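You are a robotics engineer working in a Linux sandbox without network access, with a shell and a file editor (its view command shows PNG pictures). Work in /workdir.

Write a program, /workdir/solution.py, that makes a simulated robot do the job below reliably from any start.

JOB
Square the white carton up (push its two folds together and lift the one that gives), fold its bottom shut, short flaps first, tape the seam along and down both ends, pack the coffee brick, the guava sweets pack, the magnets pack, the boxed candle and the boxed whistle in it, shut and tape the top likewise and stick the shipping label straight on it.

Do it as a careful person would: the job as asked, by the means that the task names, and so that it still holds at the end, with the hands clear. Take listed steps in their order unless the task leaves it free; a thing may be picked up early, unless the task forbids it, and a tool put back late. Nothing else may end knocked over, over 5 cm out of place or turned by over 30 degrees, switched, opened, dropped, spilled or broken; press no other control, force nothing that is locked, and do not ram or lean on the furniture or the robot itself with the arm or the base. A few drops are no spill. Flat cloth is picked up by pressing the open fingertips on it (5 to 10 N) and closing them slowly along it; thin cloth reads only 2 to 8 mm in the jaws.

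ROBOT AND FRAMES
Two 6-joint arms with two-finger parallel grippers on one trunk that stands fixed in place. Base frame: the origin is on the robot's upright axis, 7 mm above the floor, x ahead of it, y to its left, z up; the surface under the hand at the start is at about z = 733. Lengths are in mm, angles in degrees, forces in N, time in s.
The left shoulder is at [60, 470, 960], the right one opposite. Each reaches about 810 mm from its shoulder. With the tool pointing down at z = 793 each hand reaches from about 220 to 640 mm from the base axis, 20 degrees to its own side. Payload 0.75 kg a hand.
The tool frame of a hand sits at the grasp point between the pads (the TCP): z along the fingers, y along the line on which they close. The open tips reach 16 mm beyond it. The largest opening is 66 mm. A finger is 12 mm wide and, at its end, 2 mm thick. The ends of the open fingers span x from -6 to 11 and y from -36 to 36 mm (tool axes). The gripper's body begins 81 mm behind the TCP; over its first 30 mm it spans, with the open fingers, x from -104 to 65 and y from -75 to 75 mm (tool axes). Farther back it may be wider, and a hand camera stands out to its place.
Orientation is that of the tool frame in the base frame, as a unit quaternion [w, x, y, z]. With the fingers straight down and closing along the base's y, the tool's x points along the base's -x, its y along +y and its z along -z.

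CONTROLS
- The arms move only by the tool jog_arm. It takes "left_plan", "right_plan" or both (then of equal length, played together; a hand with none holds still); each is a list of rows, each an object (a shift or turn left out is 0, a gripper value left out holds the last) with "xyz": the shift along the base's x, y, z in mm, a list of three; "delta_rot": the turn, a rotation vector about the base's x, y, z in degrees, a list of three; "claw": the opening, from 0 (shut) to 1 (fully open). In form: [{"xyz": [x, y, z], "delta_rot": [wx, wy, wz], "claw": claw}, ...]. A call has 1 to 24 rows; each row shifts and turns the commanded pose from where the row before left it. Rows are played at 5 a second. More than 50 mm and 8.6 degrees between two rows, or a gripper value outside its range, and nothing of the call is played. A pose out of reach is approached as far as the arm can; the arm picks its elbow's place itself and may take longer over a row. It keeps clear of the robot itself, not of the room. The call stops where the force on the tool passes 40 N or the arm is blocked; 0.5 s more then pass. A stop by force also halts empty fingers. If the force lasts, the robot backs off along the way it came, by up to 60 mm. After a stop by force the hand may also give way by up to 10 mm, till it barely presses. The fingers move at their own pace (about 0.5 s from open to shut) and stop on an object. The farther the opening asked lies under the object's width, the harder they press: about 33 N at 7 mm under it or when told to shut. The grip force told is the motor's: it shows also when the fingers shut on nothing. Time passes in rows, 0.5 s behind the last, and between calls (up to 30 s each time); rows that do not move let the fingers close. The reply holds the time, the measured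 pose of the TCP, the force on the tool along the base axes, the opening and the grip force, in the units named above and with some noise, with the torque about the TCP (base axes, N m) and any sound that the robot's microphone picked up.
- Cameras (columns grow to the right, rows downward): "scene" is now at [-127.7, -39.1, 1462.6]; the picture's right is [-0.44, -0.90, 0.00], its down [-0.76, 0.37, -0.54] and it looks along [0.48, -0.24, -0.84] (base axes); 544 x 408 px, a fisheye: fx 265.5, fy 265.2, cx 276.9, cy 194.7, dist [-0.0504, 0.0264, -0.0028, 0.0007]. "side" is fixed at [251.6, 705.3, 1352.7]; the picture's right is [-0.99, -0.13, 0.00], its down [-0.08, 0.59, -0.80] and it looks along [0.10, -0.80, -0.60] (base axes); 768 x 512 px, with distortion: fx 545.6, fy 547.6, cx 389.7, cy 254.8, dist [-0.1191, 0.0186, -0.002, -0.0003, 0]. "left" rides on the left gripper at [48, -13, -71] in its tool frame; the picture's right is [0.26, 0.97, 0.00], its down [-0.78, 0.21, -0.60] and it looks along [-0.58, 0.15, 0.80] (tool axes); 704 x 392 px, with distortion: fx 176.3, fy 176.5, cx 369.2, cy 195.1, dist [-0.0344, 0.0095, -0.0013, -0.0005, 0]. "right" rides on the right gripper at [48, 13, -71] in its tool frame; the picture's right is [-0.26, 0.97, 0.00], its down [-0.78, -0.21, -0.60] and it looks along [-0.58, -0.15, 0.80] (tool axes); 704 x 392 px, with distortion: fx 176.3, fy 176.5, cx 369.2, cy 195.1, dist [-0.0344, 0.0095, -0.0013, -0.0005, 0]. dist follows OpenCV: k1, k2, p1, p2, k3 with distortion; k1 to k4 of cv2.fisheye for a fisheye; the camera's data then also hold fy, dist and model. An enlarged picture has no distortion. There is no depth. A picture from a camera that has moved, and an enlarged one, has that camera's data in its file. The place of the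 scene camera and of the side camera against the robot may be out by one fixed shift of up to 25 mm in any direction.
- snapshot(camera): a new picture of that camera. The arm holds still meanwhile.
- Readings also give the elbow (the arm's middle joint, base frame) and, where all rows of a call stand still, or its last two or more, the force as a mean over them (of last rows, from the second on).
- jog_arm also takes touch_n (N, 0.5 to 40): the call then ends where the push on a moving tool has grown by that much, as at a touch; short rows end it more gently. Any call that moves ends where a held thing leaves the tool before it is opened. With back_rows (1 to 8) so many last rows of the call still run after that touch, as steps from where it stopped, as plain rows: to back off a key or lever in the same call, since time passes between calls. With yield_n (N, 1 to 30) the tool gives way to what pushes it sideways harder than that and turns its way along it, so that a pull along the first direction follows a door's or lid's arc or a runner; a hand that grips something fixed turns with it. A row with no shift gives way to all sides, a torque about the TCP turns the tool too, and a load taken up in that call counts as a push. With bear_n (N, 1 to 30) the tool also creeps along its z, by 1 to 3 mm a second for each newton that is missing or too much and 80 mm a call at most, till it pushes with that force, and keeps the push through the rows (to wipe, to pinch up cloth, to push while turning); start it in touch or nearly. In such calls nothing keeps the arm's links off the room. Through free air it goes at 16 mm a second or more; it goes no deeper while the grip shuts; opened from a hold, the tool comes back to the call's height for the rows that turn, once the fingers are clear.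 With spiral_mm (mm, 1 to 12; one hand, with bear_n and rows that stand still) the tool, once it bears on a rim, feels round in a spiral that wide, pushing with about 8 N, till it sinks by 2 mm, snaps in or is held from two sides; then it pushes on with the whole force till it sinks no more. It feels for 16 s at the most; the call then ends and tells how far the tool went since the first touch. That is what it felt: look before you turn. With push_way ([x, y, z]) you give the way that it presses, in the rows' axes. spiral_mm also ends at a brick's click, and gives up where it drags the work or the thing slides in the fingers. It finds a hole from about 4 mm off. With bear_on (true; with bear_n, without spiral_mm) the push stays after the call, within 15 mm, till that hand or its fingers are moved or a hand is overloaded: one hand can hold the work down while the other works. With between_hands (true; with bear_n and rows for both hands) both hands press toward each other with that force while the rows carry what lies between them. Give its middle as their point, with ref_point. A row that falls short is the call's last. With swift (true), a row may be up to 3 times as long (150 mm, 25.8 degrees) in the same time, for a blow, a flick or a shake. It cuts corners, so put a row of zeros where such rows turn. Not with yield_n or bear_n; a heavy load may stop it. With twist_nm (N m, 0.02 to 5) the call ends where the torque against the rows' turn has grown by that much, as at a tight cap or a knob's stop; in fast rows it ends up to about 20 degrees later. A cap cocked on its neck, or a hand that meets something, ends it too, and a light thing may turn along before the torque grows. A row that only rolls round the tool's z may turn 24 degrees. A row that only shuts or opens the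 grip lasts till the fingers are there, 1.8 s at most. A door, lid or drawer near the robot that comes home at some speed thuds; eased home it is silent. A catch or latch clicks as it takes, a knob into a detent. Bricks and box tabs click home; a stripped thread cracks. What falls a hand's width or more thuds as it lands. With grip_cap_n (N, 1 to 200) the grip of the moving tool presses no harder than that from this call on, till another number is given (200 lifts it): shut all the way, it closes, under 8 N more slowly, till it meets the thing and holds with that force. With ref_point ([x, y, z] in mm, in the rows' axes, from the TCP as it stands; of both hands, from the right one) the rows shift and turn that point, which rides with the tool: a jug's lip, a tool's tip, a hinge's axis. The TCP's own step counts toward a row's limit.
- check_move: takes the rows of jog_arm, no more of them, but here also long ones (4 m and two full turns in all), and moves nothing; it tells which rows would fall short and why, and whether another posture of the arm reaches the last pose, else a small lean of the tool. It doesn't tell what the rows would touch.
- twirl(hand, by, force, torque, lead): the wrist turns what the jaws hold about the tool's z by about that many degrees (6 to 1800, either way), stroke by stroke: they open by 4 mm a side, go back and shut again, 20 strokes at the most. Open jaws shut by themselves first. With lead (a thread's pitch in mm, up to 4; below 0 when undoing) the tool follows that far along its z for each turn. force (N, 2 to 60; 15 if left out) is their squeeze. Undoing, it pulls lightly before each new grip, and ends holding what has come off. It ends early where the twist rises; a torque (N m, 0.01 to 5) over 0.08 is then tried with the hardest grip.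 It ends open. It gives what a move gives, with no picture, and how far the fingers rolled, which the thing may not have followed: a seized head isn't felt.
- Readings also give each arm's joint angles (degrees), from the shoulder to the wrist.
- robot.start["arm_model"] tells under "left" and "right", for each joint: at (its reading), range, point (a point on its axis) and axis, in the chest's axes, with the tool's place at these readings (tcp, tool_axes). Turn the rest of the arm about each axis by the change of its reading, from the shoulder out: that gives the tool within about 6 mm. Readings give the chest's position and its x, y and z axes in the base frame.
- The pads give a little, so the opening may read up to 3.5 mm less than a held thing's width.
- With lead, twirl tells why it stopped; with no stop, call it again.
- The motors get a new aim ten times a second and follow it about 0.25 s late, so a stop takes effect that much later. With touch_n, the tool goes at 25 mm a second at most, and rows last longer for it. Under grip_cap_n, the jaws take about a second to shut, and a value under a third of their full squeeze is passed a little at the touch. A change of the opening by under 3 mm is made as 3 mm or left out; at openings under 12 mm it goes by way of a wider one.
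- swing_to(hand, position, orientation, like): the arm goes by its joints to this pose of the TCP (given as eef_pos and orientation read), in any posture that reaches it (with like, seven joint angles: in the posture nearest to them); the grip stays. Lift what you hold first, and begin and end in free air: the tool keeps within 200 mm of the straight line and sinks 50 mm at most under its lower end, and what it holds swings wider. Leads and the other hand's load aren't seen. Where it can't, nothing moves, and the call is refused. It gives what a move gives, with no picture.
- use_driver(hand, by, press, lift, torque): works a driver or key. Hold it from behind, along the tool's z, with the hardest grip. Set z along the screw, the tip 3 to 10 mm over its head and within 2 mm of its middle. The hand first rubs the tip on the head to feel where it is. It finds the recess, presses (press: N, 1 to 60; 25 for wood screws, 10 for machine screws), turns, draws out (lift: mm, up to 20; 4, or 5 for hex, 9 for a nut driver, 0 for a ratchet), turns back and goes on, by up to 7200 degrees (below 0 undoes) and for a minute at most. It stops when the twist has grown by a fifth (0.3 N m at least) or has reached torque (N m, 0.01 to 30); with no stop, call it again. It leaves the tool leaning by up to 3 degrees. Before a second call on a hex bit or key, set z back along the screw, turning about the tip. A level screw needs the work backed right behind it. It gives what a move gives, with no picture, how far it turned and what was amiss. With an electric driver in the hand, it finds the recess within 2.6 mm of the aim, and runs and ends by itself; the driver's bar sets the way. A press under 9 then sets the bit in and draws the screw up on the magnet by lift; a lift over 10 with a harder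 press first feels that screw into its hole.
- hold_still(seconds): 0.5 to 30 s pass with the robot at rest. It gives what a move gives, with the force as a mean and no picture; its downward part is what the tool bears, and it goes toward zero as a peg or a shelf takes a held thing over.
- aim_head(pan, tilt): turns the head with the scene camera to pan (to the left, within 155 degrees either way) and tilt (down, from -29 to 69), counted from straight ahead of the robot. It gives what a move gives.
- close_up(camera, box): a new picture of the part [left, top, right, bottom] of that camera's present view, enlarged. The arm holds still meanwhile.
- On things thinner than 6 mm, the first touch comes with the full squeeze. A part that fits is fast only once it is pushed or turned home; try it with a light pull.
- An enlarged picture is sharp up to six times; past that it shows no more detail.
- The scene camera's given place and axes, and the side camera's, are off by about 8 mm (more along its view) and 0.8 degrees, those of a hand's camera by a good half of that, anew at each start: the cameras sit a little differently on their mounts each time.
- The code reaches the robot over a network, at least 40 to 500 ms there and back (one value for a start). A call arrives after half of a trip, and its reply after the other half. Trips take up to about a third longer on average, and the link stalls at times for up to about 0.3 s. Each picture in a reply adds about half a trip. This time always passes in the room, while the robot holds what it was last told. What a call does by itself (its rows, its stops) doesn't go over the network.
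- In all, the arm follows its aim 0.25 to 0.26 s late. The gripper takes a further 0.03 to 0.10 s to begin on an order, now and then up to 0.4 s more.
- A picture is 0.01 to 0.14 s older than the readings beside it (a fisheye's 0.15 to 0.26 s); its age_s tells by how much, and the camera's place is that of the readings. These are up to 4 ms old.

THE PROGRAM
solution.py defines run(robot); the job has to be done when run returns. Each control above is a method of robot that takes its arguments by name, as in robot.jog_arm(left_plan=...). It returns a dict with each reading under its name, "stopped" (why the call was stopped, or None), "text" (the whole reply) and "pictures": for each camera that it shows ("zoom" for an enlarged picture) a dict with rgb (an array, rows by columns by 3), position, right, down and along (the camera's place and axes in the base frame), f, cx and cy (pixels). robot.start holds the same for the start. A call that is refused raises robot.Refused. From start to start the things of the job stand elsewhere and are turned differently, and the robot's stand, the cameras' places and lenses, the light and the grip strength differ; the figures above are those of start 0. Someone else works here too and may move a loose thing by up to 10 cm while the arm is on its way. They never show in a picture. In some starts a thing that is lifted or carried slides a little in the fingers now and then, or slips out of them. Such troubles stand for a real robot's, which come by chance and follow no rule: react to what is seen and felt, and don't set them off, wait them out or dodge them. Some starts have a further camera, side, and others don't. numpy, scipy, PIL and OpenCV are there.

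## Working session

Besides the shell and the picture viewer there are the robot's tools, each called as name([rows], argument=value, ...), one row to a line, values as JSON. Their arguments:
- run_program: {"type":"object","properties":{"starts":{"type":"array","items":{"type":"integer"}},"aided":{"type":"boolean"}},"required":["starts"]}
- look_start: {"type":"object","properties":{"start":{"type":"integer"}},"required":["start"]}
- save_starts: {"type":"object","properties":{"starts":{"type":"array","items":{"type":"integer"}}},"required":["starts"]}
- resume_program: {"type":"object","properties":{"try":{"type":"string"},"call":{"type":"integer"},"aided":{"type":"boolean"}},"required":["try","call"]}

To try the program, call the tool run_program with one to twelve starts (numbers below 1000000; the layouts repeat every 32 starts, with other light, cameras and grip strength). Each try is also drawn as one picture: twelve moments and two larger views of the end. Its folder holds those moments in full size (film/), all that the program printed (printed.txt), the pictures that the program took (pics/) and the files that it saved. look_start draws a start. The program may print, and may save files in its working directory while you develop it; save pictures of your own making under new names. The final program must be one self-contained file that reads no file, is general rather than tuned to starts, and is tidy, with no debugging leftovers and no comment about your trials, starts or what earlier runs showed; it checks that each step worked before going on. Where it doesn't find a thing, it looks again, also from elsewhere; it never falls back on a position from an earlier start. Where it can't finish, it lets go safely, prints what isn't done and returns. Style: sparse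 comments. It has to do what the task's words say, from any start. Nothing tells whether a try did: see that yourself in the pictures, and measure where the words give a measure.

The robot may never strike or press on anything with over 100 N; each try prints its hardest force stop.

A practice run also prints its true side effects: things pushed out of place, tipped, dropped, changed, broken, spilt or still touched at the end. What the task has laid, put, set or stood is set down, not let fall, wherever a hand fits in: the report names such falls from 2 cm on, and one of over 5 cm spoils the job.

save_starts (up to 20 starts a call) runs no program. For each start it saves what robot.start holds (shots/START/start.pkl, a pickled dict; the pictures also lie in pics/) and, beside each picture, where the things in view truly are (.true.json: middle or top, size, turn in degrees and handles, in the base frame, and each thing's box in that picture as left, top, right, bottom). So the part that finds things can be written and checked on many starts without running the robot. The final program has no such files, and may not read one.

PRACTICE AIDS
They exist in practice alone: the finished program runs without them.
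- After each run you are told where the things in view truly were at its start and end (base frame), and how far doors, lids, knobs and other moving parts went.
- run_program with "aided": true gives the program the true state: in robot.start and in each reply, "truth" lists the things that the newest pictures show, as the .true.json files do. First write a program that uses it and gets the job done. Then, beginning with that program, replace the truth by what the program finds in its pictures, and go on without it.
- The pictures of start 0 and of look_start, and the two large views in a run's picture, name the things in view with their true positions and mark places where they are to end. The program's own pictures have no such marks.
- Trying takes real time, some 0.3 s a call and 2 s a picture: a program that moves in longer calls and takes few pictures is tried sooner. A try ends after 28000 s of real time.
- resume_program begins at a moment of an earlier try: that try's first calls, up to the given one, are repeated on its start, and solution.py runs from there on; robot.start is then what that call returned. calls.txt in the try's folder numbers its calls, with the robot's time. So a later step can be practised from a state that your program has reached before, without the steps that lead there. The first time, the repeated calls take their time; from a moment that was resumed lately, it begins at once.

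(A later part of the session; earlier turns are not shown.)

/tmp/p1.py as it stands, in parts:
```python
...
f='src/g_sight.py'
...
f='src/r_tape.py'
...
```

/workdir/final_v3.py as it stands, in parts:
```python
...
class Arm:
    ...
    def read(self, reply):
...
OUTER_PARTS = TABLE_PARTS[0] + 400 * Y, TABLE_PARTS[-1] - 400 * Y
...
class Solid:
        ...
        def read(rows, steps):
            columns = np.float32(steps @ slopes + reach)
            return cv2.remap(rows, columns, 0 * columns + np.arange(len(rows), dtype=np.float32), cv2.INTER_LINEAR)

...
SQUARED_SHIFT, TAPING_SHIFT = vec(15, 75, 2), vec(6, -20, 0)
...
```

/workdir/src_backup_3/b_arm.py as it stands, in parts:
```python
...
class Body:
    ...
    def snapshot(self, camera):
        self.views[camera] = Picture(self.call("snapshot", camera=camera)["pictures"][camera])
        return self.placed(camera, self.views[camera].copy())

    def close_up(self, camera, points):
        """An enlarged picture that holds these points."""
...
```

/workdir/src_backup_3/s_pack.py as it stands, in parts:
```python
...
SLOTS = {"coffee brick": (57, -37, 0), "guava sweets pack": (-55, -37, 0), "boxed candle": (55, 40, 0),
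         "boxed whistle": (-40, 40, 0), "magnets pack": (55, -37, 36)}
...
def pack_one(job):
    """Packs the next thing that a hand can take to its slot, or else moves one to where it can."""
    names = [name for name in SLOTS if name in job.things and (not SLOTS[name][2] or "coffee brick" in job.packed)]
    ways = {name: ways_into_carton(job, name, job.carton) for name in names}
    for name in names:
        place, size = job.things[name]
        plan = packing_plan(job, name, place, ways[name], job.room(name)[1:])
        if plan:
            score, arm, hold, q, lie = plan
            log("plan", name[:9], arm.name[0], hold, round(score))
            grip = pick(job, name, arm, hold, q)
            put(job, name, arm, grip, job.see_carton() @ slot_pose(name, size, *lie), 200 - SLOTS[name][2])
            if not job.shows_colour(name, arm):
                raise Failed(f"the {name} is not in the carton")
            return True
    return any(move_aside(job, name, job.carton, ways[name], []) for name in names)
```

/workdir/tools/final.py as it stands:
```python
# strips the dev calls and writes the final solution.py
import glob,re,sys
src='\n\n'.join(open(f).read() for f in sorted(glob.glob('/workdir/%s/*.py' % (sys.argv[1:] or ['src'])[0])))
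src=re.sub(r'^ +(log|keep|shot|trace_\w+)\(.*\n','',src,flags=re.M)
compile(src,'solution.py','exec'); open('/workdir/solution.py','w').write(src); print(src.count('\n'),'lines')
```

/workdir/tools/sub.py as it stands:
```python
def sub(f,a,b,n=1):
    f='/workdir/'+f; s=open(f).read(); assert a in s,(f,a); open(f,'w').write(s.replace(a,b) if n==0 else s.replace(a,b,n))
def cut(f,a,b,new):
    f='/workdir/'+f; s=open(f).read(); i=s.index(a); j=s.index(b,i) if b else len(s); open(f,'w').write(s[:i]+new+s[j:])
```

View /workdir/view/m.png

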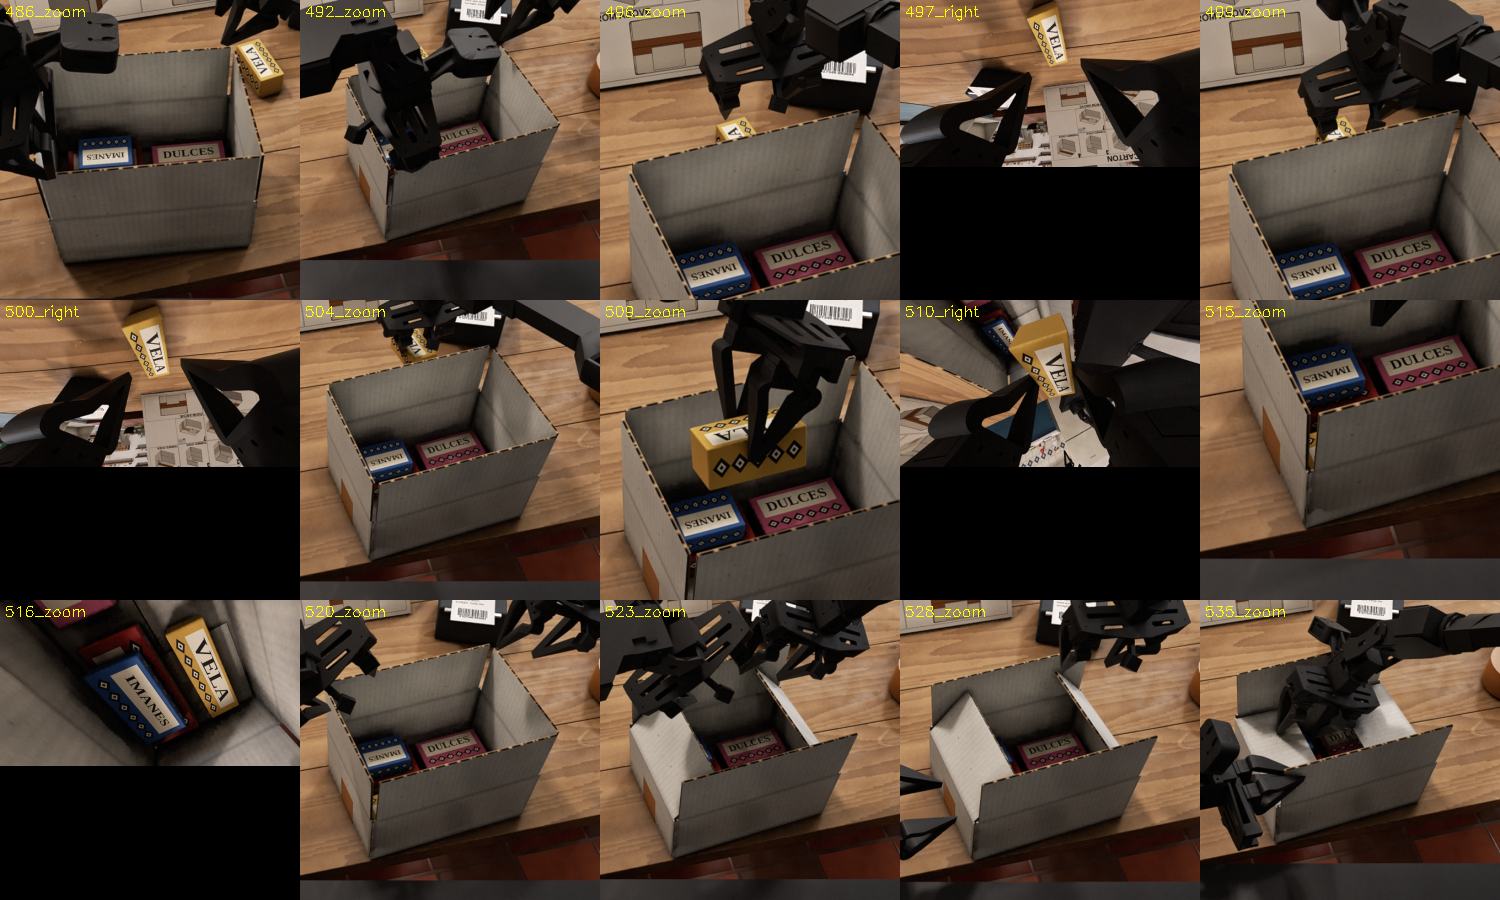

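```bash
cd /workdir && python3 - <<'EOF'
import glob
d='runs/134_start238'
pics=sorted(int(f.split('/')[-1][:3]) for f in glob.glob(d+'/pics/*.png')); pics=[p for p in pics if p>0]
calls=[l.split() for l in open(d+'/calls.txt')]; shots=[c for c in calls if c[-1] in('snapshot','close_up')]
print(len(pics),len(shots)); k=len(pics)-pics.index(510); c=int(shots[-k][0]); [print(*x) for x in calls[c-2:c+7]]
EOF
cat > solution.py <<'EOF'
def run(robot):
    s = robot.start
    print({k: s[k] for k in s if k.startswith("right") or k == "stopped"})
    robot.snapshot(camera="right")
    robot.close_up(camera="right", box=[230, 20, 520, 300])
    robot.close_up(camera="scene", box=[250, 110, 390, 240])
EOF
```

```text
173 173
461 876.6 s close_up
462 876.8 s snapshot
463 880.4 s jog_arm
464 883.1 s jog_arm
465 884.5 s jog_arm
466 888.1 s jog_arm
467 888.3 s close_up
468 888.5 s close_up
469 894.3 s jog_arm
```

resume_program(try="134_start238", call=464, aided=true)

```text
start 238: the program ran to its end; ended at 884 s after 3 calls; force stops 0; side effects: order candle is still touched; order carton left top is still touched; order magnets is still touched; order candle does not stay where it was left; order magnets does not stay where it was left; picture: runs/138_start238/film.png
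truly, at the start (base frame, mm): coffee brick middle [288.0, 119.0, 748.0], turned -52.0 degrees; white carton inside top [312.0, -91.0, 819.0], turned -71.0 degrees; guava sweets pack middle [642.0, 125.0, 745.0], turned -77.0 degrees; magnets pack middle [502.0, 127.0, 742.0], turned -2.0 degrees; boxed candle middle [611.0, -129.0, 749.0], turned 23.0 degrees; boxed whistle middle [548.0, 39.0, 747.0], turned -99.0 degrees; shipping label middle [739.0, -249.0, 805.0], turned -99.0 degrees; white carton front bottom flap middle [266.0, -107.0, 732.0], turned to 0.0 degrees (shut 90.0, open 0.0); white carton back bottom flap middle [320.0, -268.0, 742.0], turned to 0.0 degrees (shut 90.0, open 0.0); white carton left bottom flap middle [258.0, -72.0, 739.0], turned to 0.0 degrees (shut 90.0, open 0.0); white carton back wall middle [409.0, -238.0, 742.0], turned to 178.0 degrees (shut 90.0, open 0.0); white carton left wall middle [343.0, -44.0, 739.0], turned to 2.0 degrees (shut 90.0, open 0.0); white carton right bottom flap middle [335.0, -300.0, 735.0], turned to -0.0 degrees (shut 90.0, open 0.0); white carton right wall middle [420.0, -272.0, 735.0], turned to 2.0 degrees (shut 90.0, open 0.0); white carton front top flap middle [444.0, -47.0, 732.0], turned to 0.0 degrees (shut 90.0, open 0.0); white carton left top flap middle [429.0, -15.0, 739.0], turned to 0.0 degrees (shut 90.0, open 0.0)
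truly, at the end (base frame, mm): white carton middle [461.0, -109.0, 783.0], turned -72.0 degrees; coffee brick middle [395.0, -75.0, 755.0], turned -72.0 degrees; white carton inside top [378.0, -136.0, 738.0], turned -72.0 degrees; guava sweets pack middle [434.0, -182.0, 752.0], turned -72.0 degrees; magnets pack middle [399.0, -76.0, 785.0], turned 108.0 degrees; boxed candle middle [335.0, -91.0, 784.0], turned 110.0 degrees; boxed whistle middle [354.0, -194.0, 754.0], turned -60.0 degrees; shipping label middle [739.0, -249.0, 805.0], turned -99.0 degrees; white carton left wall middle [341.0, -23.0, 783.0], turned to 87.7 degrees (shut 90.0, open 0.0); white carton left bottom flap middle [356.0, -64.0, 736.0], turned to 89.8 degrees (shut 90.0, open 0.0); white carton back wall middle [298.0, -169.0, 783.0], turned to 92.3 degrees (shut 90.0, open 0.0); white carton back bottom flap middle [339.0, -156.0, 732.0], turned to 90.1 degrees (shut 90.0, open 0.0); white carton left top flap middle [340.0, -21.0, 873.0], turned to -3.1 degrees (shut 90.0, open 0.0); white carton front bottom flap middle [420.0, -122.0, 732.0], turned to 90.1 degrees (shut 90.0, open 0.0); white carton back top flap middle [298.0, -169.0, 877.0], turned to -0.5 degrees (shut 90.0, open 0.0); white carton front top flap middle [461.0, -109.0, 877.0], turned to 0.2 degrees (shut 90.0, open 0.0)
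truly, parts that move: white carton front bottom flap turns from 90 (shut) to 0 (open) degrees: 0 at the start, -1.7 to 90.3 on the way, 90.1 at the end; white carton back bottom flap turns from 90 (shut) to 0 (open) degrees: 0 at the start, -1.1 to 90.3 on the way, 90.1 at the end; white carton left bottom flap turns from 90 (shut) to 0 (open) degrees: 0 at the start, 0 to 93.9 on the way, 89.8 at the end; white carton back wall turns from 90 (shut) to 0 (open) degrees: 178 at the start, 82.6 to 178 on the way, 92.3 at the end; white carton left wall turns from 90 (shut) to 0 (open) degrees: 2 at the start, 2 to 97.4 on the way, 87.7 at the end; white carton right bottom flap turns from 90 (shut) to 0 (open) degrees: -0 at the start, -0 to 124 on the way, 89.8 at the end; white carton right wall turns from 90 (shut) to 0 (open) degrees: 2 at the start, 2 to 97.4 on the way, 87.7 at the end; white carton front top flap turns from 90 (shut) to 0 (open) degrees: 0 at the start, -2.3 to 1.2 on the way, 0.2 at the end
{'stopped': None, 'right_eef_pos': [335.7, -84.8, 793.3], 'right_orientation': [0.014, 0.79, -0.578, -0.204], 'right_force': [-10.0, -8.7, 23.0], 'right_wrist_torque': [0.32, -1.04, -0.1], 'right_gripper_width': 39.6, 'right_gripper_force': 10.2, 'right_joint angles': [45.0, 40.5, 0.0, 84.8, 25.9, 62.8, -76.3], 'right_elbow': [230.0, -299.8, 1150.2], "right joints allow a turn about the tool's z of": [250.0, -100.0]}
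```

```bash
cd /workdir && cp final_v2.py solution.py && python3 tools/mont.py 3 480 $(ls runs/138_start238/pics/*.png | tail -3); grep -n "def approach" -A16 src/b_arm.py; grep -n "def ease" -B1 -A48 src/e_room.py | cut -d- -f2-; grep -n "def arm_spheres" -B14 -A22 src/e_room.py | cut -d- -f2-
```

```text
268:    def approach(self, arm, *poses, **options):
269-        """A line on which the robot may stop a little short, to keep off its platform."""
270-        if not succeeds(partial(self.line, arm, *poses, **options)) and norm(offset(arm.pose, poses[-1])) > 11:
271-            raise Failed(f"the {arm.name} hand is held up")
272-
273-    def lines(self, *goals, step=25.0, **options):
274-        return self.play(*[stroke(arm, between(arm.target, T, step)) for arm, T in goals], **options)
275-
276-    def grip(self, arm, width, **options):
277-        arm.opening = width
278-        rows = [{"claw": float(np.clip(width / OPENING, 0, 1))}] * 3
279-        self.call("jog_arm", **{arm.name + "_plan": rows}, **options)
280-
281-    def placed(self, camera, picture):
282-        """Puts a picture's camera where it truly is."""
283-        if camera == "scene":
284-            picture.pose = nudged(picture.read_pose, self.head_error)

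178:def ease(arm, joints, boxes, width, others=(), touching=()):
    """Scores a path: clear of boxes, the other arm's spheres, the joints' limits and the straight wrist.

    The fingertips may meet the `touching` boxes."""
    some = joints[np.unique(np.linspace(0, len(joints) - 1, 9).astype(int))]
    centres, radii = arm_spheres(arm, some, width)
    clear = min(15, gaps(centres, radii, boxes).min(), gaps(centres[:, radii > 8], radii[radii > 8], touching).min(),
                *[gap_between((centres, radii), other).min() - 5 for other in others])
    if gaps(centres, radii, [PLATFORM]).min() < 30:  # the robot keeps off its platform by the motors' readings
        clear = min(clear, gaps(*arm_spheres(arm, some - arm.error, width, bare=True), [PLATFORM]).min() - 5)
    read = joints - arm.error
    room = np.minimum(read - JOINT_MIN - [0, 0, 5, 0, 0, 0], JOINT_MAX - read).min()
    straight = np.abs(joints[:, 4]).min()
    return (clear + 0.6 * min(room - 12, 0) + 3 * min(room - 2, 0) + 0.6 * min(straight - 22, 0)
            - 3 * (joints[0, 4] * arm.aim[4] < 0) - 0.01 * joint_distance(joints[0], arm.aim))


def ranked(arm, plan, choices, *surroundings, **more):
    """Score, arguments and first joints of each way to follow the poses that plan() gives, the easiest first."""
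    found = []
    for choice in itertools.product(*choices):
        poses = plan(*choice)
        for q in arm.postures(poses[0]):
            joints = arm.track([poses[0]] + through(poses, 50, 12), q)
            if joints is not None:
                found.append((ease(arm, joints, *surroundings, **more), choice, q))
    return sorted(found, key=lambda f: -f[0])


def easiest(arm, plan, choices, *surroundings, enough=np.inf):
    """Of ways that are easy enough, the one with the smallest arguments is taken."""
    found = ranked(arm, plan, choices, *surroundings)
    if not found or found[0][0] < -22:
        raise NoWay(f"the {arm.name} arm lacks reach or room")
    score, choice, q = max(found, key=lambda way: (min(way[0], enough), -norm(way[1])))
    log("easiest", arm.name, choice, score, ii(q), worst(arm, arm.track(plan(*choice)[:1] + through(plan(*choice), 50, 12), q), *surroundings[:2]))
    return choice, q
# ---------------------------------------------------------------- shapes and free paths

FINGER = np.array([(3.3 - 3.3 * k + s * (2.5 + 13.5 * k), 1 + 15 * k, 14 - 64 * k, 2.2 + 8.3 * k)
                   for k in (0, 0.1, 0.22, 0.38, 0.56, 0.77, 1) for s in (-1, 1)] + [(-9, 17, -68, 12), (9, 17, -68, 12)])
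PALM = np.array([(0, y, -90, 19) for y in (-62, -38, -13, 13, 38, 62)]
                + [(-12, 0, -115, 33), (-52, 0, -128, 18), (-89, 0, -119, 30), (0, 0, -160, 36), (0, 0, -200, 40)])
LENS = np.array([(53, -13, -85, 13), (32, -8, -88, 9)])
PLATFORM = (pose([-70, 0, 803]), vec(500, 1400, 60))
ARM_BASES = [(pose([60, y, 873]), vec(180, 180, 80)) for y in (-470, 470)]


12:def arm_spheres(arm, q, width, bare=False):
    """Centres and radii of spheres that cover the arm, its hand and what it holds, for each row of joints."""
    _, elbow, _, wrist, T = arm.chain(np.atleast_2d(q))
    finger = FINGER + [0, width / 2, 0, 0]
    hand = np.vstack([finger, finger * [1, -1, 1, 1], PALM, LENS * [1, arm.side, 1, 1], Arm.held if bare else arm.held])
    links = np.r_[np.linspace(wrist, elbow, 8)[1:], np.linspace(elbow, arm.shoulder, 6)[1:4]].swapaxes(0, 1)
    centres = hand[:, :3] @ T[:, :3, :3].swapaxes(1, 2) + T[:, None, :3, 3]
    return np.hstack([centres, links]), np.r_[hand[:, 3], [38] * 4, [50] * 6]


def gaps(centres, radii, boxes):
    """Distance of each sphere from the nearest box (pose, size), as far as it matters."""
    points, least = centres.reshape(-1, 3), np.full(centres.size // 3, 110.0)
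    for T, size in boxes:
        near = ((points - T[:3, 3]) ** 2) @ np.ones(3) < (norm(size) / 2 + 110) ** 2
        d = np.abs(T[:3, :3].T @ (points[near] - T[:3, 3]).T) - size[:, None] / 2
        least[near] = np.minimum(least[near], norm(np.maximum(d, 0), axis=0) + np.minimum(d.max(0), 0))
    return least.reshape(centres.shape[:-1]) - radii


def lowest(boxes):
    return min(apply(T, box_corners(size))[:, 2].min() for T, size in boxes)
```

View /workdir/view/m.png

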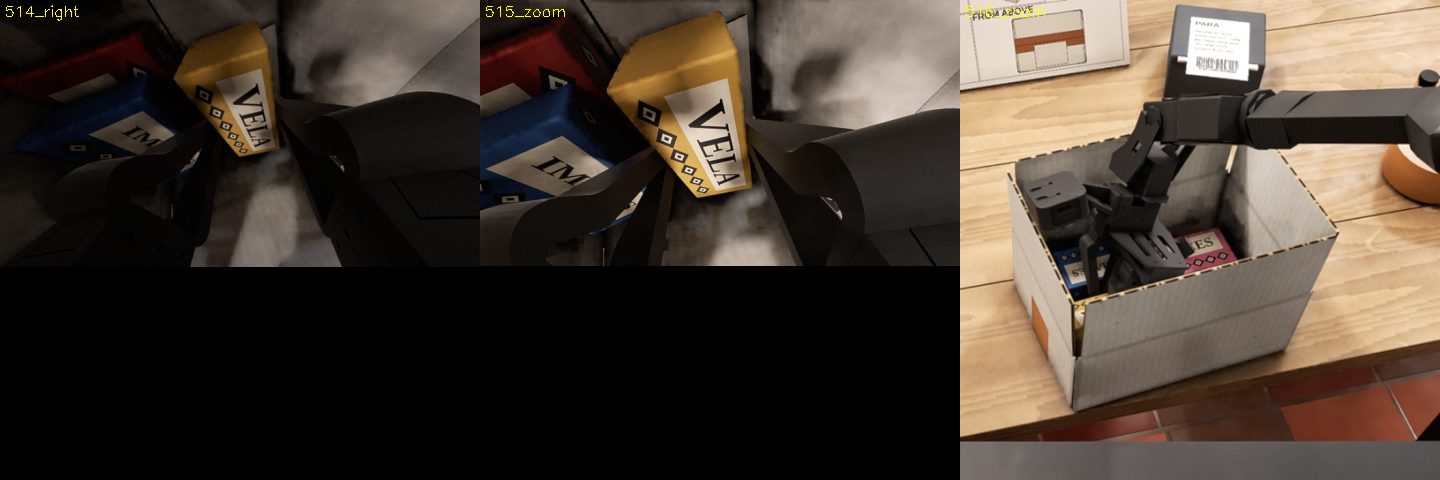

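```bash
cd /workdir && python3 - <<'EOF'
exec(open('/workdir/tools/sub.py').read())
sub('src/s_pack.py','''    names = [name for name in SLOTS if name in job.things and (not SLOTS[name][2] or "coffee brick" in job.packed)]
''','''    stacking = {"coffee brick", "boxed candle"} <= set(job.packed)  # no finger fits down beside the stack
    names = [name for name in SLOTS if name in job.things and (stacking or not SLOTS[name][2])]
''')
EOF
timeout 570 python3 tools/dryall.py $(seq 0 31) 128 110 142 174 2>&1 | cut -c1-1500
```

```text
0: 502c; 1: 489c; 2: 520c; 3: 466c; 4: 446c; 5: 454c; 6: 512c; 7: 497c; 8: 548c; 9: 516c; 10: 526c; 11: 515c; 12: 527c stand-3; 13: 495c; 14: 498c; 15: 489c; 16: 514c; 17: 473c; 18: 491c; 19: 443c; 20: 453c drag; 21: 464c; 22: 482c; 23: 452c drag; 24: 509c; 25: 460c; 26: 458c; 27: 481c; 28: 556c pack 17s; 29: 445c; 30: 492c; 31: 491c; 128: 487c; 110: 494c; 142: 502c; 174: 499c; 
```

```bash
cd /workdir && grep -n "stacking" src/s_pack.py && rm -rf src_backup_3 && cp -r src src_backup_3 && python3 tools/final.py && cp solution.py final_v3.py && python3 - <<'EOF'
import ast,re,builtins,tokenize,collections
s=open('solution.py').read(); t=ast.parse(s)
words=collections.Counter(re.findall(r'\w+',s))
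defs=[n.name for n in ast.walk(t) if isinstance(n,(ast.FunctionDef,ast.ClassDef))]+[n.id for n in ast.walk(t) if isinstance(n,ast.Name) and isinstance(n.ctx,ast.Store)]
print('unused',sorted({d for d in defs if words[d]==1}))
known=set(defs)|set(dir(builtins))|{a.arg for a in ast.walk(t) if isinstance(a,ast.arg)}|{(a.asname or a.name) for n in ast.walk(t) if isinstance(n,(ast.Import,ast.ImportFrom)) for a in n.names}|{h.name for h in ast.walk(t) if isinstance(h,ast.ExceptHandler)}
print('undefined',{n.id for n in ast.walk(t) if isinstance(n,ast.Name)}-known)
print('leftovers',re.findall(r'.*\b(?:truth|pickle|open\(|print\(|imwrite|trial|start \d).*',s))
print('comments',sum(k.type==tokenize.COMMENT for k in tokenize.generate_tokens(open('solution.py').readline)),'longest',max(map(len,s.split('\n'))))
EOF
```

```text
262:    stacking = {"coffee brick", "boxed candle"} <= set(job.packed)  # no finger fits down beside the stack
263:    names = [name for name in SLOTS if name in job.things and (stacking or not SLOTS[name][2])]
2836 lines
unused ['run']
undefined set()
leftovers ['        print(f"Not done: {\', \'.join(to_do)} ({trouble}).")']
comments 32 longest 156
```

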